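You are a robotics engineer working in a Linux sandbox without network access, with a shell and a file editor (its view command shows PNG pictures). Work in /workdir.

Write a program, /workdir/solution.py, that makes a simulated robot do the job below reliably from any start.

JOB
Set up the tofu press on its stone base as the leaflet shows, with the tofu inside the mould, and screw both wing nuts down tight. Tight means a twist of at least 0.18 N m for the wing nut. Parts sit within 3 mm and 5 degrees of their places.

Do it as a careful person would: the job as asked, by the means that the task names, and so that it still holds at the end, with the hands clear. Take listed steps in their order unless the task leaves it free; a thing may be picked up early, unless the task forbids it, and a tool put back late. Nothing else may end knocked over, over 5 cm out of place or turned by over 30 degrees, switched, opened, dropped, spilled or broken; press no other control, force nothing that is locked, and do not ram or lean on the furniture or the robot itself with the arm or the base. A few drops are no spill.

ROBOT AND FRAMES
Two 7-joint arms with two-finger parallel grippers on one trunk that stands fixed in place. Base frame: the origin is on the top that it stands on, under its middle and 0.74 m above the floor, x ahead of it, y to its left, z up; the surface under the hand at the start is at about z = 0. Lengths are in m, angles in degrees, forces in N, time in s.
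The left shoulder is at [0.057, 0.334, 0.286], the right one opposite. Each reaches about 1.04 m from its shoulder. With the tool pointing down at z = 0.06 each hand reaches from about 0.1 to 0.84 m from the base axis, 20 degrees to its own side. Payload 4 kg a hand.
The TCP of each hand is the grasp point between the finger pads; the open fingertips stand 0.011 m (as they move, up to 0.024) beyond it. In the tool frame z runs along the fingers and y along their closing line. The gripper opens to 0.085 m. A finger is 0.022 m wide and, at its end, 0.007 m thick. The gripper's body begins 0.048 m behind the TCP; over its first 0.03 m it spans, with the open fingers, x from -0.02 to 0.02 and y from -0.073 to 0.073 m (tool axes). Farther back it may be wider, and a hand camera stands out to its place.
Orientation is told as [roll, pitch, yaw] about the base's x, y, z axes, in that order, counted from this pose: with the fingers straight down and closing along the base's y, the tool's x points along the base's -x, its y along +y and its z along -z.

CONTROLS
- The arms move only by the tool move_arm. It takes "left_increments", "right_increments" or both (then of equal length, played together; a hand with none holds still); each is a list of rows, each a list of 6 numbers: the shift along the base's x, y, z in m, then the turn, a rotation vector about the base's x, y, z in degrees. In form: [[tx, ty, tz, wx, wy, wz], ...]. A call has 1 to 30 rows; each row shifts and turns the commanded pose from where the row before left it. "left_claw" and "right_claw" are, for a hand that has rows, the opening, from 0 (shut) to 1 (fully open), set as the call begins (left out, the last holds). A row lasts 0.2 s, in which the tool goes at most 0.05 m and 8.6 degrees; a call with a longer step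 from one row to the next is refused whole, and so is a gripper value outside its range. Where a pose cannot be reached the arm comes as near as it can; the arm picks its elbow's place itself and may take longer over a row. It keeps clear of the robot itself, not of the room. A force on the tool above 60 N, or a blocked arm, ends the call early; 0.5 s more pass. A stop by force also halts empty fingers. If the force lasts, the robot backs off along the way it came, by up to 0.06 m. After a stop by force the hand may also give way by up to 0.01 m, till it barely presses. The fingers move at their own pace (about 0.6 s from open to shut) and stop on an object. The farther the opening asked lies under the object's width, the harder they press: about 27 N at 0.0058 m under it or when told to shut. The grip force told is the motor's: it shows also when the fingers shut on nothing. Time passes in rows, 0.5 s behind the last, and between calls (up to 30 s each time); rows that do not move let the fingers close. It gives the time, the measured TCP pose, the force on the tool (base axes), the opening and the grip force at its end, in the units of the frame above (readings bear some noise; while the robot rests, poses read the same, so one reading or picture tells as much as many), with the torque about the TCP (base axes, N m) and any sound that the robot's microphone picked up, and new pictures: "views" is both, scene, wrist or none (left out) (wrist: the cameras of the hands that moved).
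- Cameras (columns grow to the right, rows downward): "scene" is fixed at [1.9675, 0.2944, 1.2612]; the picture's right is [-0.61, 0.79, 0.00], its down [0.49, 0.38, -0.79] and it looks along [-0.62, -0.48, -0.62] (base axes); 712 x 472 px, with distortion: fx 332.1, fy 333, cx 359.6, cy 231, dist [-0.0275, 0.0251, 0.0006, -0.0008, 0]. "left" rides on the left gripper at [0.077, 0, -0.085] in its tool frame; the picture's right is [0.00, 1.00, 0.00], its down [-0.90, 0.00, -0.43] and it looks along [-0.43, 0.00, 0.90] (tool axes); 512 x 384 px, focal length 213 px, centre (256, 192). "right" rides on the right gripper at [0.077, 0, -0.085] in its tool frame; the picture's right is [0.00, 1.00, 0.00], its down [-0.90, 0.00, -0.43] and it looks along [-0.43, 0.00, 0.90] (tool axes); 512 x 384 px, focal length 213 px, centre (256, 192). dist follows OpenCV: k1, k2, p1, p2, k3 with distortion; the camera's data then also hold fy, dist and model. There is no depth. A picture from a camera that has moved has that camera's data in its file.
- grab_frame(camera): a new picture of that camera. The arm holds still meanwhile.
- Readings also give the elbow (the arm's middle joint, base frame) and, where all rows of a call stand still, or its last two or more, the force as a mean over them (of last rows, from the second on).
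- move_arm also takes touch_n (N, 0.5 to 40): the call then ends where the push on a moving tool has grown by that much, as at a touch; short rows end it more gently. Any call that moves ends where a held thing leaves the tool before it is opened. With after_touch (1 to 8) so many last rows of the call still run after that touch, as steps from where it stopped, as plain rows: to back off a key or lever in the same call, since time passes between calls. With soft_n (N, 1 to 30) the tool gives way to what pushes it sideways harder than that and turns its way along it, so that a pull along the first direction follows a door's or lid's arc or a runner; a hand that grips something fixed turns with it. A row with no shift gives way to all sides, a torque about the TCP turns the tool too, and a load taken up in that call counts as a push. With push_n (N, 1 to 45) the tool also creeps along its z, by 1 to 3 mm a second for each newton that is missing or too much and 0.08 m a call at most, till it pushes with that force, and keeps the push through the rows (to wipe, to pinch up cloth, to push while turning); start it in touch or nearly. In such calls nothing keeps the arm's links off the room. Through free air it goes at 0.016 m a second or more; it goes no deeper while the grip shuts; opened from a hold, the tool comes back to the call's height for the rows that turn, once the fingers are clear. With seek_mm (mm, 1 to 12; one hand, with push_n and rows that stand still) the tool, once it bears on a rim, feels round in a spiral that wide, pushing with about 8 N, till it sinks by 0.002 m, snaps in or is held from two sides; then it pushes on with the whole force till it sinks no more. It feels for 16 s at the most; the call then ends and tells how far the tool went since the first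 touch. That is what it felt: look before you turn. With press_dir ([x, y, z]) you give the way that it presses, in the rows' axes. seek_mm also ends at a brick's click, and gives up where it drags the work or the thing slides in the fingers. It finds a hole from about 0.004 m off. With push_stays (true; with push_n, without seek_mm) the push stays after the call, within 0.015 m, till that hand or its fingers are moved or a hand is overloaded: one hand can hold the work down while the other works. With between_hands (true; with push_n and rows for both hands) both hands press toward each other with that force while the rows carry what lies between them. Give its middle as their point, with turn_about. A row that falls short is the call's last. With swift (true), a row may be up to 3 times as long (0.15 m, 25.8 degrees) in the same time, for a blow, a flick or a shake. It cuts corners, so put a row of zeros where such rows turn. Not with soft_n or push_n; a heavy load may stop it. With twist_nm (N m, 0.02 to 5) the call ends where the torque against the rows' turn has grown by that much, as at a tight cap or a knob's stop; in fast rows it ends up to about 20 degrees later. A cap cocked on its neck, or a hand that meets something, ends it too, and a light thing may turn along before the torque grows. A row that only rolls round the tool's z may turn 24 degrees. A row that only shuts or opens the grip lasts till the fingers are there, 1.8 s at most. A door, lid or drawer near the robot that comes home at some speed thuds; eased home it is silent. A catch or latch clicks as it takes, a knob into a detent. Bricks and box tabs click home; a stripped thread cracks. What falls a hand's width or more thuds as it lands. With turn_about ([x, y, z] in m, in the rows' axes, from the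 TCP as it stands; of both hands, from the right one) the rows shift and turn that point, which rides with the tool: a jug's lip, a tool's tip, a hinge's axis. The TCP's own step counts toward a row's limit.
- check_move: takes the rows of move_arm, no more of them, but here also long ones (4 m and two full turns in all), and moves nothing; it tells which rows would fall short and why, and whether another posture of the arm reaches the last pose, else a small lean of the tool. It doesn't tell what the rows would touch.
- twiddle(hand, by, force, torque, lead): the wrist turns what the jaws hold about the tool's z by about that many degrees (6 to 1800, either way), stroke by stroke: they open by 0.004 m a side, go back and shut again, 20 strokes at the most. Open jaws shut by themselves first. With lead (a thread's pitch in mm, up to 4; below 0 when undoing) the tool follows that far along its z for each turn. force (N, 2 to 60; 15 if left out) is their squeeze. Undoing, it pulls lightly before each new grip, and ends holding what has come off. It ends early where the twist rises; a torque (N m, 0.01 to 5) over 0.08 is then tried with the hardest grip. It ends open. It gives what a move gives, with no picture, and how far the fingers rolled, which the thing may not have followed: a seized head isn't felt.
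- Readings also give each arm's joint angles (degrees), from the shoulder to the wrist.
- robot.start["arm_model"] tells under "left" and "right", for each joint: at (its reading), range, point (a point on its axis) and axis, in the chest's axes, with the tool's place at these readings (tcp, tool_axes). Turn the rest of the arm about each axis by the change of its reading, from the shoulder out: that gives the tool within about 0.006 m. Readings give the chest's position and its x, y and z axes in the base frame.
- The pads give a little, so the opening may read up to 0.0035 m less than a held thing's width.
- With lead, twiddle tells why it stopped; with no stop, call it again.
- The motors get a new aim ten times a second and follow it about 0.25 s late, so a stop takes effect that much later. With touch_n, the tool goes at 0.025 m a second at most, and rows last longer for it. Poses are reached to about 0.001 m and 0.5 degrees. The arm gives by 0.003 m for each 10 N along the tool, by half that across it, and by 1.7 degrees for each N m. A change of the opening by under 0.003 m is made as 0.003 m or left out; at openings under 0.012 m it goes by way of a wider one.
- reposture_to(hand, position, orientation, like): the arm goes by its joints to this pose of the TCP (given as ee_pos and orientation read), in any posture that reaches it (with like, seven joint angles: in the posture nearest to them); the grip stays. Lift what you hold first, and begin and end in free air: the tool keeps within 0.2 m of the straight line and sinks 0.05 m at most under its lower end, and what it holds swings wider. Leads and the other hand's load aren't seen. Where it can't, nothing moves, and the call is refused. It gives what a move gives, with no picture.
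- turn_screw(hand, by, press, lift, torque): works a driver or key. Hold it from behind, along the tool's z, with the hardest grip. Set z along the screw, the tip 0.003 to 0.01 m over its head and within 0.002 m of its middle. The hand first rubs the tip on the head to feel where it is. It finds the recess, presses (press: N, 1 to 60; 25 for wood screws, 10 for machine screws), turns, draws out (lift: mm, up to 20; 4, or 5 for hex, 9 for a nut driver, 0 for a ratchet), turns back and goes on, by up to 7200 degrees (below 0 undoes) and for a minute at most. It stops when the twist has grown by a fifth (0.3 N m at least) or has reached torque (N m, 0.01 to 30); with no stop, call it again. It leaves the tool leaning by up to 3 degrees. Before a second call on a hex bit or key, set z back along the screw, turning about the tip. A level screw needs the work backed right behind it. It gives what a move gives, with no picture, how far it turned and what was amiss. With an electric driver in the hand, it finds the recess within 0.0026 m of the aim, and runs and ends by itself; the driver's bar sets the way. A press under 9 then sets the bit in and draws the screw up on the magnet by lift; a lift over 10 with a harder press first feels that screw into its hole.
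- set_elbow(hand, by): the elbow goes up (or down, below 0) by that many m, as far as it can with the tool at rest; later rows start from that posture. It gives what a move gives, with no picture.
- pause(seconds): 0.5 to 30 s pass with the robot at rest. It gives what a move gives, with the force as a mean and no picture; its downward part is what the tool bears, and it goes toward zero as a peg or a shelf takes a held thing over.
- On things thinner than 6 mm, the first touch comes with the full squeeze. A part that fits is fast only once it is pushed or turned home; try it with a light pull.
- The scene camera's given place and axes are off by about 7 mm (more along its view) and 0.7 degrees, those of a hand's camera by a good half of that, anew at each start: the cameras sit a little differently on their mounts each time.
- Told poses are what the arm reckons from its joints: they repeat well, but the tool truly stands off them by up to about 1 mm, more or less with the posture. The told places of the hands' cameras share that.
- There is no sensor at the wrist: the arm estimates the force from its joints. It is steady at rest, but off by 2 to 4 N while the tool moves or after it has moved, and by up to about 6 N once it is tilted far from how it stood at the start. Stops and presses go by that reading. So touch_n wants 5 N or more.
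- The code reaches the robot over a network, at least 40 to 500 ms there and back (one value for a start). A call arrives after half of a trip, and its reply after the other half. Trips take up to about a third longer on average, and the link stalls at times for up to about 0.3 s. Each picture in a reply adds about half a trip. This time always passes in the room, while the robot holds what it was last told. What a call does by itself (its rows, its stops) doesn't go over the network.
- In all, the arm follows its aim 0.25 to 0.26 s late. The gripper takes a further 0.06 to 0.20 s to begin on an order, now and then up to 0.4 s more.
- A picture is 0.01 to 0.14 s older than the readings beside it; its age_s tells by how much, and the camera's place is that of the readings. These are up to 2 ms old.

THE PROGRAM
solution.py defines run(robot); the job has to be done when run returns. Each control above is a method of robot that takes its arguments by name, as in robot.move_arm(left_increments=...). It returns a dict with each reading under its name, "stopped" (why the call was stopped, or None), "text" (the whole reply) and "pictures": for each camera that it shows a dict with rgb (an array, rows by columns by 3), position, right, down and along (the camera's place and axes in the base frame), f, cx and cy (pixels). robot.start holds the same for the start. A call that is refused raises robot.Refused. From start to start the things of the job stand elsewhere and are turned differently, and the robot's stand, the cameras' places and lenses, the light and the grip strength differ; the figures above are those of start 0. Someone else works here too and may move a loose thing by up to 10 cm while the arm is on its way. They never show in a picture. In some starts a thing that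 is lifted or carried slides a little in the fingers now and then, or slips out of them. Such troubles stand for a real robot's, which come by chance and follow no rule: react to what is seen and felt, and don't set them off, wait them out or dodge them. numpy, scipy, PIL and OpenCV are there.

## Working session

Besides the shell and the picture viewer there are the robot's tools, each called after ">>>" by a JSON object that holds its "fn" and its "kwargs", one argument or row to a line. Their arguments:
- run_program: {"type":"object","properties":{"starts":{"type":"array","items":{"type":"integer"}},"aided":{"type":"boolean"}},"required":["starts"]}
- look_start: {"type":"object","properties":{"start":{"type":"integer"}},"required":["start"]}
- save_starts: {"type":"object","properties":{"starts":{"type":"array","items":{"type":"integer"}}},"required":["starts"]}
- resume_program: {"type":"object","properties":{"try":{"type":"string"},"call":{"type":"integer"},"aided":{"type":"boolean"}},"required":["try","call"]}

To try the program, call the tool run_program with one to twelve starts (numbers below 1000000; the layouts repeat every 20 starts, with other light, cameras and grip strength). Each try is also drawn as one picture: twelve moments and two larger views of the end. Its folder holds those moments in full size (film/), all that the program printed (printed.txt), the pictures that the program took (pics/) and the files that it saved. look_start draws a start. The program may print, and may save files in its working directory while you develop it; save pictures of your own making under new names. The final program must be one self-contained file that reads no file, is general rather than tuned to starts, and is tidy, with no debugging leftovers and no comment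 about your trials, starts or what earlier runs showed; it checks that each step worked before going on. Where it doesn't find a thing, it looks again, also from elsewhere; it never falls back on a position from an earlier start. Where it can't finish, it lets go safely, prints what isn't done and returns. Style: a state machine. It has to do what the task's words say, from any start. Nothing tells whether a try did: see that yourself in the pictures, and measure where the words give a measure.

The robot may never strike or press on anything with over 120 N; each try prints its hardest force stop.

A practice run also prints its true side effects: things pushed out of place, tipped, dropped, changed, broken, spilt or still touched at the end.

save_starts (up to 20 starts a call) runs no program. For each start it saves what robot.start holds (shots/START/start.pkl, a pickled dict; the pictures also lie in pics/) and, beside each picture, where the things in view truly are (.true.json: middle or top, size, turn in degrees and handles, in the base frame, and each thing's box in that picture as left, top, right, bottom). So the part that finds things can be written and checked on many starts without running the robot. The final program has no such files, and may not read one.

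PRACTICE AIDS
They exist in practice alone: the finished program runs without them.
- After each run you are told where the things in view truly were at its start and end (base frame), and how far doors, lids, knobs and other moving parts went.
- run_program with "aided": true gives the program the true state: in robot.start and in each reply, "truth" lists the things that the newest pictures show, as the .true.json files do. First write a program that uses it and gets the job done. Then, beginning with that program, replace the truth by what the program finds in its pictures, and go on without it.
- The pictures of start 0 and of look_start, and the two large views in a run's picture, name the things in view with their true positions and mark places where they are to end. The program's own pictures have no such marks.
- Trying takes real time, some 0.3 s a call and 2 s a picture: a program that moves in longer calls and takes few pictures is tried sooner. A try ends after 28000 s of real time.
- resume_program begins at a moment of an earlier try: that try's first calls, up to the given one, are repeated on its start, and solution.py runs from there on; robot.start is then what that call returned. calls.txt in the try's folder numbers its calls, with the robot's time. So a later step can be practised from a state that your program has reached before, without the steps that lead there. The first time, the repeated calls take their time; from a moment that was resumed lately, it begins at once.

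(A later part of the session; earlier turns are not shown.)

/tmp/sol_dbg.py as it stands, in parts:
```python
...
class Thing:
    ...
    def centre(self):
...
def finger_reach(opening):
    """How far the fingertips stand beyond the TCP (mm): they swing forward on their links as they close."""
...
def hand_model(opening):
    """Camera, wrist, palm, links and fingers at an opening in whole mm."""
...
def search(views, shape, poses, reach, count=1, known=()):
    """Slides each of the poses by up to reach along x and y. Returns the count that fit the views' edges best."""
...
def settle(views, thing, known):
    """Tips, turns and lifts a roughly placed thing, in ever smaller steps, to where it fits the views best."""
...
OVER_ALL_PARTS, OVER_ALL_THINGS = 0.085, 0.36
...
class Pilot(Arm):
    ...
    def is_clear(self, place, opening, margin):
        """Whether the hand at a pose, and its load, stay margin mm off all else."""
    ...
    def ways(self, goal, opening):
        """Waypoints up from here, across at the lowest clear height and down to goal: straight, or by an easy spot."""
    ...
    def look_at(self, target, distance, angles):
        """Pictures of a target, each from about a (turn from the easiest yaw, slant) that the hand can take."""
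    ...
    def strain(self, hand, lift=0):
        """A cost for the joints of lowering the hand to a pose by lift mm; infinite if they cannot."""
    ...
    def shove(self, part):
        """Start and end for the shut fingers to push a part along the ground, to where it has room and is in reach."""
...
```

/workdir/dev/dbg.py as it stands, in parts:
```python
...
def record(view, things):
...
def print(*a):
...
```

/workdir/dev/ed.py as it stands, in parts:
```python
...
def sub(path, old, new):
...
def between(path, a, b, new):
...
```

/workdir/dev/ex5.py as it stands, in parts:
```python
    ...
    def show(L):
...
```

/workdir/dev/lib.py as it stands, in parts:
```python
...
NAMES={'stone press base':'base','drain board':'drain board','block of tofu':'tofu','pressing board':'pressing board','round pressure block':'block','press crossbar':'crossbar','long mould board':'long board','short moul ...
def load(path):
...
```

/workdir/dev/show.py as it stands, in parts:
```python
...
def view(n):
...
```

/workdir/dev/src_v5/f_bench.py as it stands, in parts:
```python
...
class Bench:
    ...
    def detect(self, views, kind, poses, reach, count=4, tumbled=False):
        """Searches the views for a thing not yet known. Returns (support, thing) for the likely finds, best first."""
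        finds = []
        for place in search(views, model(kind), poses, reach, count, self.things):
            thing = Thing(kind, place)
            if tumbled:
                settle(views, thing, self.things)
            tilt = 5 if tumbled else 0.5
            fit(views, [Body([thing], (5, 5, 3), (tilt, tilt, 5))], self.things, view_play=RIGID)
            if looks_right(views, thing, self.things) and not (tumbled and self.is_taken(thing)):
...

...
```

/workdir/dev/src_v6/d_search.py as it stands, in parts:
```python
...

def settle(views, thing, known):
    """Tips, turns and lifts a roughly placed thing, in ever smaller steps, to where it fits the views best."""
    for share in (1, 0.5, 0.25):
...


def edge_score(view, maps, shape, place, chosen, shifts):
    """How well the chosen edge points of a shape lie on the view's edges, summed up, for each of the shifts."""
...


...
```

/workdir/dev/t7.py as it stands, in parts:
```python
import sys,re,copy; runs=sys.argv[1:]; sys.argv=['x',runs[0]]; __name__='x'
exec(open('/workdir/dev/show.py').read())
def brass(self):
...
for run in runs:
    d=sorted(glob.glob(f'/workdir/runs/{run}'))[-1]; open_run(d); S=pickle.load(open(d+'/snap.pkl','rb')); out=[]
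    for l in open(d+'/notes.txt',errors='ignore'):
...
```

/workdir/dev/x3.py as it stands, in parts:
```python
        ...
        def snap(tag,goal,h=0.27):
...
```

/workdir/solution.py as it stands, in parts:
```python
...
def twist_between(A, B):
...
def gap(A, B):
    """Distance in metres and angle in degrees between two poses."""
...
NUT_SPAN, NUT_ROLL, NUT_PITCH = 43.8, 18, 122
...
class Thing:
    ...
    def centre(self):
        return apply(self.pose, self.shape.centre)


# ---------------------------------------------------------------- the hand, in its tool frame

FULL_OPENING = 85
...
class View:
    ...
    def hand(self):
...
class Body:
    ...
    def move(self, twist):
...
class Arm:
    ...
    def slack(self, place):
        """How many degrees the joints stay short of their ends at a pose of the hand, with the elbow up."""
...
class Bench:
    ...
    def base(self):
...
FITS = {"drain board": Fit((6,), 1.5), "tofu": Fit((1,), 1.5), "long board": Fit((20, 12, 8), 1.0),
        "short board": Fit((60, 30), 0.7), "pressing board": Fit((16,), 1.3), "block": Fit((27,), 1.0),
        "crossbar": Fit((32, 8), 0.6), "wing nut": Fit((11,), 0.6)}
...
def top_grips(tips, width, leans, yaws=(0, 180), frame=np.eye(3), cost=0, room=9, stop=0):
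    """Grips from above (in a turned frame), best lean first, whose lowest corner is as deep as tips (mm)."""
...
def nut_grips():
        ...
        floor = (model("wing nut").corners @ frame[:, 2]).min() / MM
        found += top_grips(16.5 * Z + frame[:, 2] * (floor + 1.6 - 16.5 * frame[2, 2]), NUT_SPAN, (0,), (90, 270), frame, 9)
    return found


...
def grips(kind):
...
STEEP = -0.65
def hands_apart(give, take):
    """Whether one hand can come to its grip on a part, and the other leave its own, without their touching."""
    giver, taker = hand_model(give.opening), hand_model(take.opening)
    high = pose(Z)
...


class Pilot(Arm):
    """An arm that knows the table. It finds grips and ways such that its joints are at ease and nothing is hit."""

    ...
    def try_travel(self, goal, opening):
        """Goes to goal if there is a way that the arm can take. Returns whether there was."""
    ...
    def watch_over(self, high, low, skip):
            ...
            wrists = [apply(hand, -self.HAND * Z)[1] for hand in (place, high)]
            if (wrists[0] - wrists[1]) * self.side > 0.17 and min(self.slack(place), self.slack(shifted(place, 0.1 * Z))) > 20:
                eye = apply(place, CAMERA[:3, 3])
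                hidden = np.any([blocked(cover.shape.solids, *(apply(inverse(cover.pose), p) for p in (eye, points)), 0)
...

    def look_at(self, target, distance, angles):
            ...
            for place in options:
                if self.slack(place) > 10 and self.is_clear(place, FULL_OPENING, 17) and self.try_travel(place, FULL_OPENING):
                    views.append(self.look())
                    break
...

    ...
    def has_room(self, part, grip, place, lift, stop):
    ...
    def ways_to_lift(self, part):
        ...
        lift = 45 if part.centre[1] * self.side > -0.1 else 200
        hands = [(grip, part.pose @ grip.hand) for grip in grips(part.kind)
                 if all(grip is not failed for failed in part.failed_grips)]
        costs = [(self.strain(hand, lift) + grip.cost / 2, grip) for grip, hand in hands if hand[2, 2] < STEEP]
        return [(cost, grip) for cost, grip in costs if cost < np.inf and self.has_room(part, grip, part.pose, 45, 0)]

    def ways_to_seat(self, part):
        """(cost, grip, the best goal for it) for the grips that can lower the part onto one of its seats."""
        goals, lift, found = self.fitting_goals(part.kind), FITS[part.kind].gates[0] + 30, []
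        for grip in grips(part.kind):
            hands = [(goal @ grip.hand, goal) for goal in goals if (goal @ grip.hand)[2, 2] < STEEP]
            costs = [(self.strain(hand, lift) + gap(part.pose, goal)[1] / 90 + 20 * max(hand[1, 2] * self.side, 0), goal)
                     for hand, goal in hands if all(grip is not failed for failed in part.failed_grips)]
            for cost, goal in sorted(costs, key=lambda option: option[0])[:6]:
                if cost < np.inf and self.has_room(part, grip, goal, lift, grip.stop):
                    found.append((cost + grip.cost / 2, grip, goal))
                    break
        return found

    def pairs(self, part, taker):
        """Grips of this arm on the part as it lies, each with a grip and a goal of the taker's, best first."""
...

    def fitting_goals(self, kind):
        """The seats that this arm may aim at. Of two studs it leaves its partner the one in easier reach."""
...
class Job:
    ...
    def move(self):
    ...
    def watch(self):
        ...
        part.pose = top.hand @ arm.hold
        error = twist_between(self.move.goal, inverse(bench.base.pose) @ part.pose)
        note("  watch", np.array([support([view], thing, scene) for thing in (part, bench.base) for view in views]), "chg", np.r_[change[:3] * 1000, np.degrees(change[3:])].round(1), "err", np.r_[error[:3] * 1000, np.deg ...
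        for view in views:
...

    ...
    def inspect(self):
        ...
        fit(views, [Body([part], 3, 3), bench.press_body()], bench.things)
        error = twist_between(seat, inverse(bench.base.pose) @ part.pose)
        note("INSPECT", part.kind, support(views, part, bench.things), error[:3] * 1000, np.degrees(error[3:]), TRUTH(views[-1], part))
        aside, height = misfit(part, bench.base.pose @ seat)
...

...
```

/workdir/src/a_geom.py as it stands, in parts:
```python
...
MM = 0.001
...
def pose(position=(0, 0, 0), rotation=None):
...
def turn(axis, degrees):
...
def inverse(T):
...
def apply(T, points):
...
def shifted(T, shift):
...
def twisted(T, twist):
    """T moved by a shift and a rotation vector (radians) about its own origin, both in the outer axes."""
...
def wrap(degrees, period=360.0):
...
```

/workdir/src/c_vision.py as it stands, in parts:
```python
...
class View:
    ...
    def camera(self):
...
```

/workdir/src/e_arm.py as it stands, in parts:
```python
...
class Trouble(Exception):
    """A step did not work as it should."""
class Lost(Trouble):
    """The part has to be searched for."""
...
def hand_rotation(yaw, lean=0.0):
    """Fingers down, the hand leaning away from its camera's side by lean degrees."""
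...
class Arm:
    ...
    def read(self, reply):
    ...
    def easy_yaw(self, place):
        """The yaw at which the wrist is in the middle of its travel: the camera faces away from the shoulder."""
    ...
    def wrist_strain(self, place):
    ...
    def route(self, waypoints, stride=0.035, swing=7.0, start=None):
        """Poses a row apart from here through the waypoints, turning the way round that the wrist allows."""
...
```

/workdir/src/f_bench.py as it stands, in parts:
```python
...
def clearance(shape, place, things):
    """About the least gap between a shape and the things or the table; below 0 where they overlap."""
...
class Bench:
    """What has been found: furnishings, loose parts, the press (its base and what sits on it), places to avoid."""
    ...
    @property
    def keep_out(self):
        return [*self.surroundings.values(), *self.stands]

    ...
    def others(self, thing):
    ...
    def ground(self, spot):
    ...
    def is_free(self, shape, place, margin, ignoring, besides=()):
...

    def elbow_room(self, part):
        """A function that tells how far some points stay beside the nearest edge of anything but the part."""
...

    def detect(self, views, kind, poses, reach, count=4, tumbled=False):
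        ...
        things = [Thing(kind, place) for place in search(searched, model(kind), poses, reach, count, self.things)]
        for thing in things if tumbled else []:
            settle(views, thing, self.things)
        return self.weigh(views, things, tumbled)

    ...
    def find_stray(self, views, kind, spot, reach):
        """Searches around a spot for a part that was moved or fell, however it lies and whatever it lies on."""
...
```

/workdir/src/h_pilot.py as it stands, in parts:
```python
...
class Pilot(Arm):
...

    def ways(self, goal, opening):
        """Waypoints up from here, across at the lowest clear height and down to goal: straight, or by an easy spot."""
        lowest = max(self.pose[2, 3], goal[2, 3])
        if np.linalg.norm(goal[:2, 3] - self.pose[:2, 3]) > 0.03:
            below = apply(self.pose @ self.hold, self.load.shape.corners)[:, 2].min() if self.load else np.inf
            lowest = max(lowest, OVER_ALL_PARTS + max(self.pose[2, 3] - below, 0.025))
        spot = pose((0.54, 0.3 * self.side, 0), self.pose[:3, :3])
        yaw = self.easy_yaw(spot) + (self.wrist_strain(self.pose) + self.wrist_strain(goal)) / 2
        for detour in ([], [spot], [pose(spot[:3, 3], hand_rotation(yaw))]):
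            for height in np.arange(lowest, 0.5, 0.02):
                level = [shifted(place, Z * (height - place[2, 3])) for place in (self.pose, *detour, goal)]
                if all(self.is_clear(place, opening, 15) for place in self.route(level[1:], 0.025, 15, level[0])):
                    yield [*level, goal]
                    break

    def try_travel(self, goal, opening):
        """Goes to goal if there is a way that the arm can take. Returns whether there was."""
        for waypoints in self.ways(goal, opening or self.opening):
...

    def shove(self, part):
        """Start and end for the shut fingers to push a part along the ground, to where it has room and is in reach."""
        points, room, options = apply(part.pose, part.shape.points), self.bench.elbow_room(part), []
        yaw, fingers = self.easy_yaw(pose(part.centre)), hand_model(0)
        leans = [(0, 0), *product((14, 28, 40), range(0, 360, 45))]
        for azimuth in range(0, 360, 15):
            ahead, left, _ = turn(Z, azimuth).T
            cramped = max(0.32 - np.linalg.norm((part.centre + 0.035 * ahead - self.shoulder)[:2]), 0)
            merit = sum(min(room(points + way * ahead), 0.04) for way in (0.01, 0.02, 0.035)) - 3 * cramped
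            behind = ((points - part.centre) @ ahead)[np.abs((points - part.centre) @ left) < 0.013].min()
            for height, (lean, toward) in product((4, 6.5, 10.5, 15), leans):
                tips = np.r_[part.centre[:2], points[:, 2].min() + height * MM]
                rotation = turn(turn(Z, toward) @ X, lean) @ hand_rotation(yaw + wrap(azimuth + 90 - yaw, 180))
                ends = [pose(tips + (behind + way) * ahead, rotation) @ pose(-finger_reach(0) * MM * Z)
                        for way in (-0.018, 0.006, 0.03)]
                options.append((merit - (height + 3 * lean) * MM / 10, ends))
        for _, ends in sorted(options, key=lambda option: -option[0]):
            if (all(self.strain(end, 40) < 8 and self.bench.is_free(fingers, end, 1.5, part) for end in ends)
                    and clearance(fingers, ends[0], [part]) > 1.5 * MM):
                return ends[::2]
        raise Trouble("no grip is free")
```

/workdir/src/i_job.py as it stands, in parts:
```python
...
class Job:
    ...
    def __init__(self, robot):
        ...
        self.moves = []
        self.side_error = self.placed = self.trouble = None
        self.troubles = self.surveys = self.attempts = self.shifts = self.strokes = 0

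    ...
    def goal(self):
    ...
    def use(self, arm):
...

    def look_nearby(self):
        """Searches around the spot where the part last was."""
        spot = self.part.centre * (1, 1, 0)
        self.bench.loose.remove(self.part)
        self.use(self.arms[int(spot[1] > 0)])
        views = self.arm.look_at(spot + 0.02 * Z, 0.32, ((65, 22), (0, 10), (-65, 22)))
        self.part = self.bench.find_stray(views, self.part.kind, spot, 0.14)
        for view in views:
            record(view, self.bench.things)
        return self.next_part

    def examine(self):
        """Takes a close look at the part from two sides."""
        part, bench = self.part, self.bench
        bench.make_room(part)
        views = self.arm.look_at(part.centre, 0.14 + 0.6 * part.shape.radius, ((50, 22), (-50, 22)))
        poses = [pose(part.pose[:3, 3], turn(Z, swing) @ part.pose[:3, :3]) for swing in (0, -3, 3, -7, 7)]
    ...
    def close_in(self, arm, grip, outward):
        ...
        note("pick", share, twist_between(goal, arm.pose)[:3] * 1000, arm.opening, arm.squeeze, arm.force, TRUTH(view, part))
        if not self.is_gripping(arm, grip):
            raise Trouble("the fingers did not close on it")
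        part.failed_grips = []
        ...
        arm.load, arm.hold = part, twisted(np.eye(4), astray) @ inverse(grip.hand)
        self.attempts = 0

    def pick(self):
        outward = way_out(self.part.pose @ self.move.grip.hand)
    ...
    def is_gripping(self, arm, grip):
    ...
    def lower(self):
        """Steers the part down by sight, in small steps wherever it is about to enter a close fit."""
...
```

View /workdir/v/s.png

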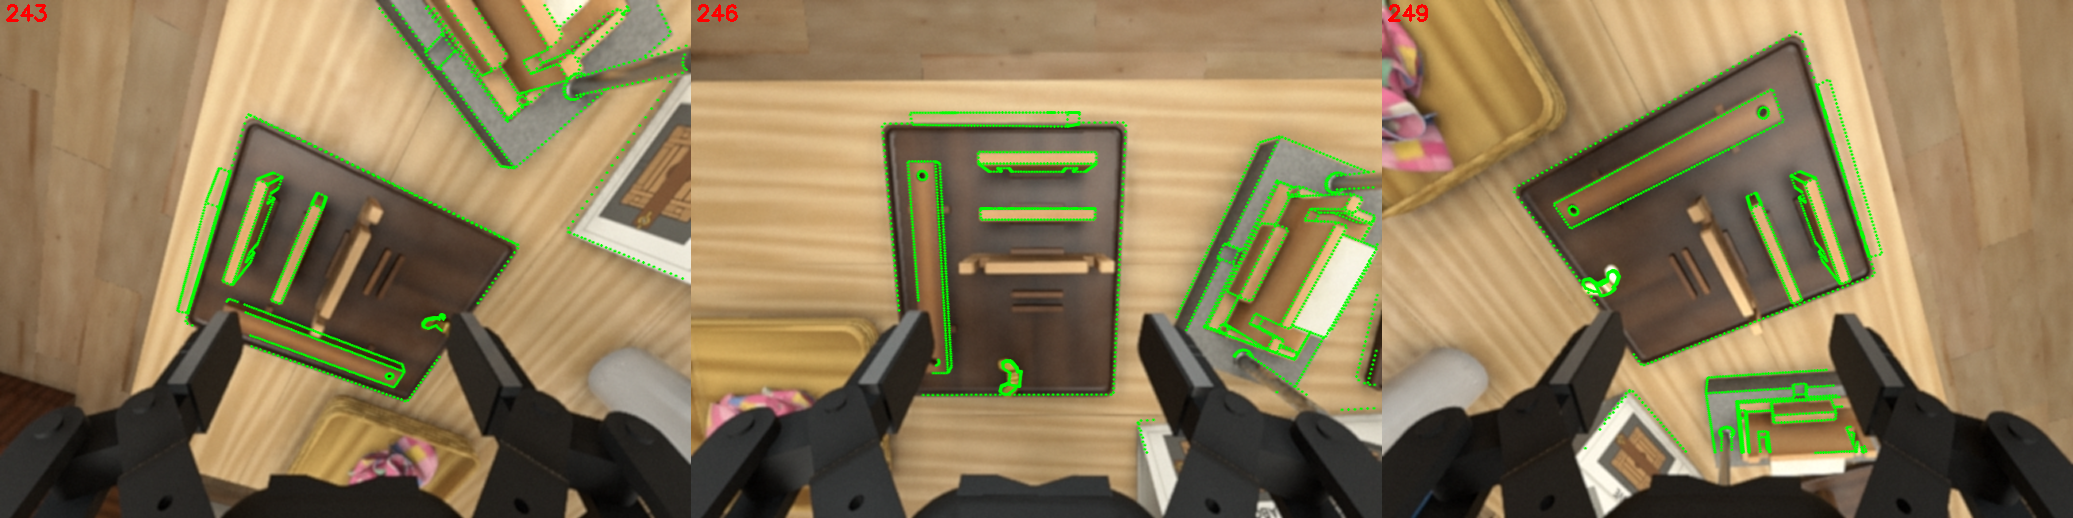

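```bash
cd /workdir; grep -n "wing nut" runs/048_start55/notes.txt | head -3; ./n 048_start55 600 900 "$(cat X)|stroke|slides|twists|watch|stray" | cut -c1-220 | grep -A45 -m1 "wing nut\|finds no way" | head -80
```

```text
11:  29 wing nut [(0.71)] [ 271.47 -323.74    9.98]
24:  60 wing nut [(0.88), (0.41)] [346.23 169.11  13.64]
255: 617 next_part ['wing nut']
 623 nudge wing nut
 635 examine 0.82 [354.25 187.28 12.32] [0.28 0.96 -0.02] T[1 0 2]/90
 635 plan [('left', 'pass on', 6, 53, [440, 268, 101]), ('right', 'fit', 0, 55, [406, -79, 141])]
 642 pick 0.76 [0.11 -0.06 -0.21] 20.60 27.90 [0.1 2.4 1.] T[1 0 2]/90
 646 take_over wing nut
 654 pick 0.76 [-0.46 -0.11 0.31] 43.70 28.00 [-1.7 0.6 2.5] T[0 0 0]/44
 664 spot [388 25 286] [0.13 -0.74 -0.66]
 696 start_thread wing nut
 702 on stud 0.64 [-0.62 -0.08 0.11] T[0 0 1]/0
 788 stop: stopped in row 20 (right hand): the torque grew by the amount asked; the commanded pose is now the measured one
 795 stop: stopped in row 4 (right hand): the held thing left the tool; the commanded pose is now the measured one
 805 INSPECT wing nut 0.44 [-0.39 0.33 -2.03] [0.78 -0.42 0.92] T[0 -1 1]/0
 811 examine 0.73 [269.24 -324.52 8.07] [0. 1. -0.04] T[0 1 1]/90
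 811 plan [('left', 'pass on', 0, 35, [438, 264, 99]), ('right', 'fit', 0, 39, [585, 28, 140])]
 815 check: left hand would fall short: row 3, 4 (row 3: joint 6 at its end (1 is at the shoulder); short by 0.075 m and 6.0 degrees; another posture of the arm reaches t
 816 check: left hand would fall short: row 4, 5 (row 4: joint 6 at its end (1 is at the shoulder); short by 0.097 m and 8.0 degrees; another posture of the arm reaches t
 817 check: left hand would fall short: row 4, 5 (row 4: joint 6 at its end (1 is at the shoulder); short by 0.092 m and 2.0 degrees; another posture of the arm reaches t
 817 RISE left [-54.6 12. -40.2 97.4 7.5 73.5 103.1]
 819 check: left hand would fall short: row 3, 4 (row 3: joint 6 at its end (1 is at the shoulder); short by 0.076 m and 6.0 degrees; another posture of the arm reaches t
 820 check: left hand would fall short: row 4, 5 (row 4: joint 6 at its end (1 is at the shoulder); short by 0.097 m and 8.0 degrees; another posture of the arm reaches t
 821 check: left hand would fall short: row 4, 5 (row 4: joint 6 at its end (1 is at the shoulder); short by 0.092 m and 2.0 degrees; another posture of the arm reaches t
 821 UNTANGLE left [-54. 9.8 -39.6 88.1 6.2 84.3 104.4]
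 821 RISE left [-54. 9.8 -39.6 88.1 6.2 84.3 104.4]
 824 check: left hand would fall short: row 3, 4 (row 3: joint 6 at its end (1 is at the shoulder); short by 0.077 m and 6.0 degrees; another posture of the arm reaches t
 825 check: left hand would fall short: row 4, 5 (row 4: joint 6 at its end (1 is at the shoulder); short by 0.093 m and 8.0 degrees; another posture of the arm reaches t
 826 check: left hand would fall short: row 4, 5 (row 4: joint 6 at its end (1 is at the shoulder); short by 0.092 m and 2.0 degrees; another posture of the arm reaches t
 826 PRINT wing nut: the left arm finds no way to its goal
 832 examine 0.73 [268.76 -324.43 7.64] [0.01 1. -0.04] T[0 0 1]/90
 832 nudge wing nut
 844 examine 0.67 [311.33 -327.96 7.11] [-0.29 0.96 -0.02] T[1 0 2]/90
 844 nudge wing nut
 856 examine 0.73 [344.42 -330.31 6.14] [-0.24 0.97 -0.05] T[1 0 3]/90
 856 nudge wing nut
 868 examine 0.68 [375.18 -332.08 6.27] [-0.25 0.97 -0.08] T[1 -1 3]/90
 868 nudge wing nut
 880 examine 0.75 [406.75 -303.98 7.63] [-0.29 0.95 -0.07] T[0 0 1]/90
 880 plan [('right', 'pass on', 7, 35, [438, -264, 99]), ('left', 'fit', 0, 44, [585, 28, 140])]
 885 PRINT wing nut: the fingers met something
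 893 examine 0.72 [407.2 -303.91 8.69] [-0.36 0.93 -0.07] T[0 0 0]/90
 893 plan [('right', 'pass on', 8, 56, [517, -267, 101]), ('left', 'fit', 0, 44, [585, 28, 140])]
 898 PRINT wing nut: the fingers met something
```

```bash
cd /workdir; grep -n "check:" runs/048_start55/notes.txt | head -12 | cut -c1-260; python dev/res.py 048_start55; python - <<'E'
import pickle
s=pickle.load(open('/workdir/shots/0/start.pkl','rb'))
import json
m=s['arm_model']
for k in m: 
    print(k, type(m[k]))
print(m['left'])
E
```

```text
184: 448    check: left hand would fall short: row 1 (row 1: joint 6 at its end (1 is at the shoulder); short by 0.068 m and 0.0 degrees; another posture of the arm reaches the last pose)
185: 449    check: left hand would fall short: row 1 (row 1: joint 6 at its end (1 is at the shoulder); short by 0.068 m and 0.0 degrees; another posture of the arm reaches the last pose)
186: 450    check: left hand would fall short: row 1 (row 1: joint 6 at its end (1 is at the shoulder); short by 0.068 m and 0.0 degrees; another posture of the arm reaches the last pose)
329: 815    check: left hand would fall short: row 3, 4 (row 3: joint 6 at its end (1 is at the shoulder); short by 0.075 m and 6.0 degrees; another posture of the arm reaches the last pose)
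330: 816    check: left hand would fall short: row 4, 5 (row 4: joint 6 at its end (1 is at the shoulder); short by 0.097 m and 8.0 degrees; another posture of the arm reaches the last pose)
331: 817    check: left hand would fall short: row 4, 5 (row 4: joint 6 at its end (1 is at the shoulder); short by 0.092 m and 2.0 degrees; another posture of the arm reaches the last pose)
333: 819    check: left hand would fall short: row 3, 4 (row 3: joint 6 at its end (1 is at the shoulder); short by 0.076 m and 6.0 degrees; another posture of the arm reaches the last pose)
334: 820    check: left hand would fall short: row 4, 5 (row 4: joint 6 at its end (1 is at the shoulder); short by 0.097 m and 8.0 degrees; another posture of the arm reaches the last pose)
335: 821    check: left hand would fall short: row 4, 5 (row 4: joint 6 at its end (1 is at the shoulder); short by 0.092 m and 2.0 degrees; another posture of the arm reaches the last pose)
338: 824    check: left hand would fall short: row 3, 4 (row 3: joint 6 at its end (1 is at the shoulder); short by 0.077 m and 6.0 degrees; another posture of the arm reaches the last pose)
339: 825    check: left hand would fall short: row 4, 5 (row 4: joint 6 at its end (1 is at the shoulder); short by 0.093 m and 8.0 degrees; another posture of the arm reaches the last pose)
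340: 826    check: left hand would fall short: row 4, 5 (row 4: joint 6 at its end (1 is at the shoulder); short by 0.092 m and 2.0 degrees; another posture of the arm reaches the last pose)
{0: ['drain board'], 29: ['drain board'], 60: ['drain board'], 73: ['drain board'], 129: ['tofu'], 181: ['long board'], 238: ['long board'], 300: ['short board'], 363: ['short board'], 447: ['pressing board'], 499: ['block'], 545: ['crossbar'], 617: ['wing nut'], 805: ['wing nut'], 826: ['wing nut'], 887: ['wing nut'], 900: ['wing nut'], 925: ['wing nut'], 938: ['wing nut'], 963: ['wing nut'], 976: ['wing nut'], 1016: ['wing nut'], 1034: ['wing nut']}
left <class 'dict'>
right <class 'dict'>
{'at': [-38.46, 24.62, -66.17, 86.35, 22.53, 83.7, 151.72], 'range': [[-175.0, 175.0], [-126.0, 126.0], [-175.0, 175.0], [2.0, 145.0], [-175.0, 175.0], [-117.0, 117.0], [-175.0, 175.0]], 'point': [[0.06, 0.33, -0.1283], [0.0567, 0.3342, 0.0], [0.1213, 0.3937, 0.1913], [0.1874, 0.4429, 0.385], [0.3674, 0.3396, 0.3645], [0.46, 0.2896, 0.3528], [0.4599, 0.2894, 0.1853]], 'axis': [[0.0, 0.0, -1.0], [-0.622, 0.7831, 0.0], [0.3262, 0.2591, 0.9091], [0.3999, 0.8336, -0.3811], [0.8756, -0.4704, -0.1101], [0.4732, 0.8809, -0.0003], [-0.0005, -0.0001, -1.0]], 'slides': [False, False, False, False, False, False, False], 'tcp': [0.4598, 0.2894, 0.0433], 'tool_axes': [[-1.0, -0.0005, 0.0005], [-0.0005, 1.0, -0.0001], [-0.0005, -0.0001, -1.0]]}
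```

```bash
cd /workdir; cp -r src dev/src_v7; cat dev/ed.py; cat dev/lib.py | head -30; cat dev/drop.py; sed -n 1,80p src/a_geom.py
```

```text
import os
def _p(p): return p if os.path.exists(p) else f'/workdir/src/{p}.py'
def sub(path, old, new):
    path=_p(path); s=open(path).read(); assert s.count(old)==1,(path,old,s.count(old)); open(path,'w').write(s.replace(old,new))
def between(path, a, b, new):
    path=_p(path); s=open(path).read(); i=s.index(a); j=s.index(b,i) if b else len(s); open(path,'w').write(s[:i]+new+s[j:])
import glob,pickle,time,sys
exec(''.join(open(f).read() for f in sorted(glob.glob('/workdir/src/*.py'))))
np.set_printoptions(precision=2,suppress=True,linewidth=170)
class FakeArm:
    def __init__(s,name): s.name=name; s.mount=CAMERA; s.outline_margin=8*MM; s.opening=85
NAMES={'stone press base':'base','drain board':'drain board','block of tofu':'tofu','pressing board':'pressing board','round pressure block':'block','press crossbar':'crossbar','long mould board':'long board','short mould board':'short board','wing nut':'wing nut','mould board tray':'tray','tofu tray':'tray','tofu press leaflet':'leaflet'}
def load(path):
    L,T=pickle.load(open(path,'rb')); arms={h:FakeArm(h) for h in ('left','right')}; V=[]
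    for tag,h,p,t,s in L:
        arms[h].opening=min(85,s[h+'_grip_width']*1000); v=View(p,arms[h]); v.tag=tag; v.rgb=p['rgb']; v.truth=t; v.state=s; V.append(v)
    return arms,V,[dict(t,kind=NAMES[t['name']]) for t in T if t['name'] in NAMES]
def draw(v,things,scale=3,scene=None,crop=True,hand=False,col=(0,255,0)):
    im=cv2.resize(np.ascontiguousarray(v.rgb[:,:,::-1]),None,fx=scale,fy=scale,interpolation=cv2.INTER_CUBIC); A=[]
    for t in things:
        i=v.visible_edges(t,scene or things)
        if len(i): A.append(v.project(apply(t.pose,t.shape.points[i]))[0])
    if hand:
        sh=Shape(v.hand_shape.solids[2:],spacing=2); A.append(v.project(apply(v.hand,sh.points[v.facing_edges(sh,v.hand)]))[0].clip(-5,600))
    if not A: return im
    p=(np.vstack(A)+.5)*scale-.5
    for a in p: cv2.circle(im,tuple(np.round(a*8).astype(int)),6,col,-1,cv2.LINE_AA,3)
    if not crop: return im
    lo=np.maximum(p.min(0)-30,0).astype(int); hi=(p.max(0)+30).astype(int)
    return im[lo[1]:hi[1],lo[0]:hi[0]]
def tile(ims,W=2000):
    rows=[];cur=[];w=0
    for im in ims:
        if w+im.shape[1]>W and cur: rows.append(cur);cur=[];w=0
        cur.append(im);w+=im.shape[1]
    rows.append(cur); WW=max(sum(i.shape[1] for i in r) for r in rows); out=[]

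# development only: lets each listed part fall once, somewhere on its way, to practise the recovery
_DROPS = set(DROP_KINDS); _rng = np.random.default_rng(DROP_SEED)
_go = Arm.go
def _go_drop(self, *waypoints, opening=None, stride=0.035, swing=7.0):
    load = getattr(self, 'load', None)
    if load and len(waypoints) > 1 and load.kind in _DROPS:
        _DROPS.discard(load.kind)
        rows = rows_through(self.route(waypoints, stride, swing)); k = _rng.integers(2, max(3, min(len(rows) - 4, 16)))
        self.play(rows[:k]); self.play(rows[k:k + 2], self.opening + 14); self.set_opening(0)
        note('DROPPED', load.kind, k, len(rows), self.pose[:3, 3] * 1000)
        raise Trouble('dropped on purpose')
    return _go(self, *waypoints, opening=opening, stride=stride, swing=swing)
Arm.go = _go_drop
from collections import namedtuple
from contextlib import suppress
from copy import copy
from functools import cache
from itertools import chain, islice, permutations, product

import cv2
import numpy as np
from scipy.ndimage import maximum_filter
from scipy.spatial import ConvexHull, cKDTree
from scipy.spatial.transform import Rotation

MM = 0.001
X, Y, Z = np.eye(3)


# ---------------------------------------------------------------- rigid poses

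def pose(position=(0, 0, 0), rotation=None):
    T = np.eye(4)
    T[:3, 3] = position
    if rotation is not None:
        T[:3, :3] = rotation
    return T


def turn(axis, degrees):
    return Rotation.from_rotvec(np.asarray(axis, float) * degrees, degrees=True).as_matrix()


def flat_pose(x, y, z, yaw=0.0):
    return pose((x, y, z), turn(Z, yaw))


def inverse(T):
    return np.linalg.inv(T)


def apply(T, points):
    return np.asarray(points, float) @ T[:3, :3].T + T[:3, 3]


def shifted(T, shift):
    return pose(T[:3, 3] + shift, T[:3, :3])


def twisted(T, twist):
    """T moved by a shift and a rotation vector (radians) about its own origin, both in the outer axes."""
    return pose(T[:3, 3] + twist[:3], Rotation.from_rotvec(twist[3:]).as_matrix() @ T[:3, :3])


def twist_between(A, B):
    return np.r_[B[:3, 3] - A[:3, 3], Rotation.from_matrix(B[:3, :3] @ A[:3, :3].T).as_rotvec()]


def gap(A, B):
    """Distance in metres and angle in degrees between two poses."""
    twist = twist_between(A, B)
    return np.linalg.norm(twist[:3]), np.degrees(np.linalg.norm(twist[3:]))


def heading(vector):
    return np.degrees(np.arctan2(vector[1], vector[0]))


def wrap(degrees, period=360.0):
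    return (degrees + period / 2) % period - period / 2


def unit(vector):
    return vector / np.linalg.norm(vector, axis=-1, keepdims=True)


# ---------------------------------------------------------------- solid models (sizes in mm)

class Solid:
    """A convex piece: its corners, bounding planes and edges with their two face normals."""

    def __init__(self, corners):
        self.corners = np.array(corners, float) * MM
```

```bash
cd /workdir; cat > /tmp/e1.py <<'E'
exec(open('/workdir/dev/ed.py').read())
between('h_pilot','    def ways(self, goal, opening):','    def try_travel','''    def ways(self, goal, opening):
        """Waypoints to a clear height, across and on to goal: straight or by an easy spot, high up or else lower."""
        low, high = sorted([self.pose[2, 3], goal[2, 3]])
        if np.linalg.norm(goal[:2, 3] - self.pose[:2, 3]) > 0.03:
            below = apply(self.pose @ self.hold, self.load.shape.corners)[:, 2].min() if self.load else np.inf
            low, high = np.maximum([low, high], OVER_ALL_PARTS + max(self.pose[2, 3] - below, 0.025))
        spot = pose((0.54, 0.3 * self.side, 0), self.pose[:3, :3])
        yaw = self.easy_yaw(spot) + (self.wrist_strain(self.pose) + self.wrist_strain(goal)) / 2
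        detours = [], [spot], [pose(spot[:3, 3], hand_rotation(yaw))]
        for heights, detour in product((np.arange(high, 0.5, 0.02), np.arange(low, high - 0.02, 0.01)), detours):
            for height in heights:
                level = [shifted(place, Z * (height - place[2, 3])) for place in (self.pose, *detour, goal)]
                if all(self.is_clear(place, opening, 15) for place in self.route(level[1:], 0.025, 15, level[0])):
                    yield [*level, goal]
                    break

''')
between('h_pilot','    def shove(self, part):',None,'''    def shove(self, part):
        """Start and end for the shut fingers to push a part along the ground, to where it has room and is in reach."""
        points, room, options = apply(part.pose, part.shape.points), self.bench.elbow_room(part), []
        yaw, fingers = self.easy_yaw(pose(part.centre)), hand_model(0)
        leans = [(0, 0), *product((14, 28, 40), range(0, 360, 45))]
        for azimuth, length in product(range(0, 360, 15), (0.042, 0.02)):
            ahead, left, _ = turn(Z, azimuth).T
            path = np.outer(np.linspace(0.2, 1, 5) * length, ahead)
            if not self.bench.can_slide(part, path):
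                continue
            cramped = max(0.32 - np.linalg.norm((part.centre + path[-1] - self.shoulder)[:2]), 0)
            merit = sum(min(room(points + way), 0.04) for way in path[::2]) - 3 * cramped
            behind = ((points - part.centre) @ ahead)[np.abs((points - part.centre) @ left) < 0.013].min()
            for height, (lean, toward) in product((4, 6.5, 10.5, 15), leans):
                tips = np.r_[part.centre[:2], points[:, 2].min() + height * MM]
                rotation = turn(turn(Z, toward) @ X, lean) @ hand_rotation(yaw + wrap(azimuth + 90 - yaw, 180))
                ends = [pose(tips + (behind + way) * ahead, rotation) @ pose(-finger_reach(0) * MM * Z)
                        for way in np.linspace(-0.018, length - 0.012, 3)]
                options.append((merit - (height + 3 * lean) * MM / 10, ends))
        for _, ends in sorted(options, key=lambda option: -option[0]):
            if (all(self.strain(end, 40) < 8 and self.bench.is_free(fingers, end, 1.5, part) for end in ends)
                    and clearance(fingers, ends[0], [part]) > 1.5 * MM):
                return ends[::2]
        raise Trouble("no grip is free")
''')
sub('f_bench','''    def elbow_room(self, part):''','''    def can_slide(self, part, shifts):
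        """Whether a part can take each of the shifts and come no nearer than it is to anything that it might push."""
        lowest = apply(part.pose, part.shape.corners)[:, 2].min()
        afloat = shifted(part.pose, max(self.ground(part.centre) + 3 * MM - lowest, MM) * Z)
        margin = min(clearance(part.shape, afloat, self.others(part) + self.keep_out) / MM, 2) - 0.7
        return all(self.is_free(part.shape, shifted(afloat, shift), margin, part) for shift in shifts)

    def elbow_room(self, part):''')
sub('f_bench','''        for thing in things if tumbled else []:
            settle(views, thing, self.things)
        return''','''        if tumbled:
            things += [Thing(kind, settled(views, thing.shape, thing.pose, self.things)) for thing in things]
        return''')
between('d_search','def settle(','def edge_score','''def settled(views, shape, place, known):
    """A rough pose, tipped, turned and lifted in ever smaller steps to where the shape fits the views best."""
    for share in (1, 0.5, 0.25):
        middle = pose(apply(place, shape.centre))
        poses = [twisted(middle, share * np.r_[0, 0, 12 * MM * rise, np.radians((13, 13, 4)) * tips])
                 @ inverse(middle) @ place for rise, *tips in product((0, -1, 1), repeat=4)]
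        place = search(views, shape, poses, 0.02, known=known)[0]
    return place


''')
E
python /tmp/e1.py; cat > dev/t8.py <<'E'
# t8.py RUN SNAP call call call : find_stray on logged views
import sys; args=sys.argv[1:]; sys.argv=['x',args[0]]; __name__='x'
exec(open('/workdir/dev/show.py').read())
S=pickle.load(open(run+'/snap.pkl','rb')); s=S[max(k for k in S if k<=int(args[1]))]; kind=s['todo'][0]
V=[view(int(k))[0] for k in args[1:]]
for v in V: v.arm.grey=s['arms'][int(v.arm.name=='left')][1]
b=Bench()
for k,L in s['bench'].items(): setattr(b,k.replace('keep_out','stands'),[Thing(*t) for t in L])
T=[t for v in V for t in v.truth or [] if NAMES.get(t['name'])==kind]
cand=[t for t in b.loose if t.kind==kind]; aim=np.mean([v.camera[:3,3]+v.camera[:3,2]*(0.02-v.camera[2,3])/v.camera[2,2] for v in V],0)
lost=min(cand,key=lambda t:np.linalg.norm(t.centre-aim)); b.loose.remove(lost)
def TRUTH(v,p):
    t=min(T,key=lambda t:np.linalg.norm(t['centre']-p.centre)); return 'T%s/%d'%(np.int32(np.round((t['centre']-p.centre)*1000)),t['tilt'])
seen=set()
def note(*a):
    l=' '.join('%.2f'%x if isinstance(x,float) else str(x) for x in a[2:])
    if l not in seen: seen.add(l); print(a[1],l)
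t=time.time(); b.find_stray(V,kind,aim*(1,1,0),0.14); print(kind,'%.0fs'%(time.time()-t))
E
python dev/t8.py 048_start60 243 246 249; grep -l look_nearby runs/0[3-4]*/notes.txt | while read f; do echo $f $(grep "look_nearby" $f | awk '{print $1}' | tr '\n' ' '); done
```

```text
0.005 0.64 [488.93 330.39  34.13] [-0.    0.02  1.  ] T[0 1 1]/0
long board 285s
runs/030_start3/notes.txt 298 942 970 999
runs/030_start5/notes.txt 229
runs/030_start6/notes.txt 709
runs/030_start8/notes.txt 860 887
runs/030_start9/notes.txt 127
runs/032_start13/notes.txt 439
runs/032_start16/notes.txt 222
runs/032_start18/notes.txt 485 675
runs/032_start19/notes.txt 73 285
runs/032_start6/notes.txt 510
runs/035_start15/notes.txt 438
runs/035_start16/notes.txt 402 853 1445
runs/035_start44/notes.txt 81
runs/035_start6/notes.txt 316 342 357 372 387 402 427
runs/035_start8/notes.txt 484 610
runs/037_start16/notes.txt 117 293 320 348 376 403 431 459 484
runs/037_start40/notes.txt 457
runs/037_start62/notes.txt 471 838
runs/037_start67/notes.txt 180 323 395 410 549 764
runs/045_start16/notes.txt 250 650
runs/045_start34/notes.txt 821
runs/045_start38/notes.txt 168
runs/048_start55/notes.txt 1007
runs/048_start57/notes.txt 524 600
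runs/048_start59/notes.txt 371
runs/048_start60/notes.txt 240 255 270
runs/048_start61/notes.txt 479
runs/048_start64/notes.txt 443
```

```bash
cd /workdir; cat > /tmp/e2.py <<'E'
exec(open('/workdir/dev/ed.py').read())
between('i_job','    def look_nearby(self):','    def examine(self):','''    def look_nearby(self):
        """Searches around the spot where the part went missing. Every other time it leaves that to a wider search."""
        self.bench.loose.remove(self.part)
        if not self.searches:
            self.missed_at = self.part.centre * (1, 1, 0)
        self.searches += 1
        if self.searches % 2:
            self.use(self.arms[int(self.missed_at[1] > 0)])
            angles = np.array([(65, 22), (0, 36), (-65, 22)]) + (12 * (self.searches - 1), 0)
            views = self.arm.look_at(self.missed_at + 0.02 * Z, 0.32, angles)
            self.part = self.bench.find_stray(views, self.part.kind, self.missed_at, 0.14)
            for view in views:
                record(view, self.bench.things)
        return self.next_part

''')
sub('i_job','''        self.side_error = self.placed = self.trouble = None
        self.troubles = self.surveys = self.attempts = self.shifts = self.strokes = 0''','''        self.side_error = self.placed = self.trouble = self.missed_at = None
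        self.troubles = self.surveys = self.searches = self.attempts = self.shifts = self.strokes = 0''')
sub('i_job','''        """Takes a close look at the part from two sides."""''','''        """Takes a close look at the part from two sides, and from a third if it had to be searched for."""''')
sub('i_job','''        views = self.arm.look_at(part.centre, 0.14 + 0.6 * part.shape.radius, ((50, 22), (-50, 22)))''','''        angles = [(50, 22)] + [(0, 38)] * bool(self.searches) + [(-50, 22)]
        views = self.arm.look_at(part.centre, 0.14 + 0.6 * part.shape.radius, angles)''')
sub('i_job','''        if not self.is_gripping(arm, grip):
            raise Trouble("the fingers did not close on it")''','''        if arm.opening < 2 and not giver.load:
            raise Lost("the fingers closed on nothing")
        if not self.is_gripping(arm, grip):
            raise Trouble("the fingers did not close on it")''')
sub('i_job','''        self.attempts = 0

    def pick''','''        self.attempts = self.searches = 0

    def pick''')
E
python /tmp/e2.py; grep -n "troubles = self.shifts" src/i_job.py; grep -h "did not close on it" -B1 runs/0[3-4]*/notes.txt | grep pick | cut -c1-130 | head -40
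```

```text
486:        self.troubles = self.shifts = 0
 387 pick 0.88 [-1.4  -0.05 -2.24] 0.00 23.10 [-0.8 -0.6 -0.1] T[0 0 1]/63
 432 pick 0.94 [2.1  0.17 1.63] 19.10 32.60 [ 0.8 -0.4  5.2] T[1 0 0]/9
 680 pick 0.70 [0.67 0.48 1.99] 13.60 27.90 [1.8 2.6 5.3] T[-1 -1  0]/90
 292 pick 0.59 [ 0.4  -0.04  0.38] 0.00 33.30 [2.2 0.8 2.9] T[-164  -50   -4]/0
 307 pick 0.54 [ 0.51 -0.31 -0.19] 0.00 31.90 [0.  1.  2.9] T[-163  -48   -4]/0
 323 pick 0.51 [ 0.3  -0.01  0.36] 0.00 33.40 [1.5 1.4 1.9] T[-162  -35   -5]/0
 338 pick 0.58 [-0.19 -0.53 -0.25] 0.00 32.70 [2.  1.2 2.6] T[-163  -29   -4]/0
```

```bash
cd /workdir; cat > /tmp/e3.py <<'E'
exec(open('/workdir/dev/ed.py').read())
sub('i_job','        self.troubles = self.shifts = 0\n','        self.troubles = self.searches = self.shifts = 0\n')
sub('i_job','''        error = twist_between(self.move.goal, inverse(bench.base.pose) @ part.pose)
''','''        error = twist_between(self.move.goal, inverse(bench.base.pose) @ part.pose)  #DBG
''')
sub('i_job','''        error = twist_between(seat, inverse(bench.base.pose) @ part.pose)
''','''        error = twist_between(seat, inverse(bench.base.pose) @ part.pose)  #DBG
''')
sub('g_parts','''        found += top_grips(16.5 * Z + frame[:, 2] * (floor + 1.6 - 16.5 * frame[2, 2]), NUT_SPAN, (0,), (90, 270), frame, 9)
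''','''        tips = 16.5 * Z + frame[:, 2] * (floor + 1.6 - 16.5 * frame[2, 2])
        found += top_grips(tips, NUT_SPAN, (0,), (90, 270), frame, cost=9)
''')
between('h_pilot','    giver, taker = hand_model(give.opening)','class Pilot','''    def hand(grip, back):
        return Thing("hand", pose(Z) @ grip.hand @ pose(-back * Z), hand_model(grip.opening))

    pairs = ((hand(take, a), hand(give, b)) for a, b in ((0, 0), (0.02, 0), (0, 0.02)))
    return all(clearance(taker.shape, taker.pose, [giver]) > 3 * MM for taker, giver in pairs)


''')
sub('h_pilot','''            if (wrists[0] - wrists[1]) * self.side > 0.17 and min(self.slack(place), self.slack(shifted(place, 0.1 * Z))) > 20:
''','''            if (wrists[0] - wrists[1]) * self.side > 0.17 and self.strain(place, 100) < 5:
''')
sub('h_pilot','''                if self.slack(place) > 10 and self.is_clear(place, FULL_OPENING, 17) and self.try_travel(place, FULL_OPENING):
''','''                is_possible = self.slack(place) > 10 and self.is_clear(place, FULL_OPENING, 17)
                if is_possible and self.try_travel(place, FULL_OPENING):
''')
between('h_pilot','        goals, lift, found = self.fitting_goals','    def pairs','''        goals, lift, found = self.fitting_goals(part.kind), FITS[part.kind].gates[0] + 30, []
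        for grip in part.untried(grips(part.kind)):
            hands = [(goal @ grip.hand, goal) for goal in goals]
            costs = [(self.strain(hand, lift) + gap(part.pose, goal)[1] / 90 + 20 * max(hand[1, 2] * self.side, 0),
                      goal) for hand, goal in hands if hand[2, 2] < STEEP]
            for cost, goal in sorted(costs, key=lambda option: option[0])[:6]:
                if cost < np.inf and self.has_room(part, grip, goal, lift, grip.stop):
                    found.append((cost + grip.cost / 2, grip, goal))
                    break
        return found

''')
sub('h_pilot','''        hands = [(grip, part.pose @ grip.hand) for grip in grips(part.kind)
                 if all(grip is not failed for failed in part.failed_grips)]
''','''        hands = [(grip, part.pose @ grip.hand) for grip in part.untried(grips(part.kind))]
''')
sub('b_models','''        return apply(self.pose, self.shape.centre)
''','''        return apply(self.pose, self.shape.centre)

    def untried(self, grips):
        return [grip for grip in grips if all(grip is not failed for failed in self.failed_grips)]
''')
E
python /tmp/e3.py; ./build.sh; wc -l solution.py; sed -n 1,12p solution.py; cat build.sh dev/strip.py
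```

```text
unused local likely_slides score
unused local likely_slides score
1994 solution.py
from collections import namedtuple
from contextlib import suppress
from copy import copy
from functools import cache
from itertools import chain, islice, permutations, product

import cv2
import numpy as np
from scipy.ndimage import maximum_filter
from scipy.spatial import ConvexHull, cKDTree
from scipy.spatial.transform import Rotation

#!/bin/sh
# ./build.sh dbg -> with notes and logs ; ./build.sh -> clean final program
cd /workdir
if [ "$1" = dbg ]; then cat src/*.py $2 dev/dbg.py > solution.py; else python dev/strip.py; fi
python -c "import solution"
import ast, glob
text = ''.join(open(f).read() for f in sorted(glob.glob('/workdir/src/*.py')))
def debug(node):
    if isinstance(node, ast.Expr):
        call = node.value.body if isinstance(node.value, ast.IfExp) else node.value
        return isinstance(call, ast.Call) and getattr(call.func, 'id', '') in ('note', 'record')
    return isinstance(node, ast.For) and all(debug(child) for child in node.body)
drop = {n for node in ast.walk(ast.parse(text)) if debug(node) for n in range(node.lineno, node.end_lineno + 1)}
lines = [l for n, l in enumerate(text.split('\n'), 1) if n not in drop and '#DBG' not in l]
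open('/workdir/solution.py', 'w').write('\n'.join(lines))
for n, l in enumerate(lines, 1):
    if len(l) > 120: print('long', n, len(l), l.strip()[:70])
tree = ast.parse('\n'.join(lines))
loads = {n.id for n in ast.walk(tree) if isinstance(n, ast.Name) and isinstance(n.ctx, ast.Load)} | {n.attr for n in ast.walk(tree) if isinstance(n, ast.Attribute) and isinstance(n.ctx, ast.Load)}
for n in ast.walk(tree):
    if isinstance(n, (ast.FunctionDef, ast.ClassDef)) and n.name not in loads and n.name not in ('run', '__init__'): print('unused def', n.name)
    if isinstance(n, ast.Attribute) and isinstance(n.ctx, ast.Store) and n.attr not in loads: print('unused attr', n.attr)
    if isinstance(n, ast.alias) and (n.asname or n.name) not in loads: print('unused import', n.name)
    if isinstance(n, ast.FunctionDef):
        used = {m.id for m in ast.walk(n) if isinstance(m, ast.Name) and isinstance(m.ctx, ast.Load)}
        for m in ast.walk(n):
            name = m.id if isinstance(m, ast.Name) and isinstance(m.ctx, ast.Store) else m.arg if isinstance(m, ast.arg) else None
            if name and name not in used and name not in ('_', 'self'): print('unused local', n.name, name)
for n in tree.body:
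    if isinstance(n, ast.Assign):
        for m in ast.walk(n.targets[0]):
            if isinstance(m, ast.Name) and m.id not in loads: print('unused const', m.id)
```

```bash
cd /workdir; rm -f resume.pkl; ./build.sh dbg
```

```text
(no output)
```

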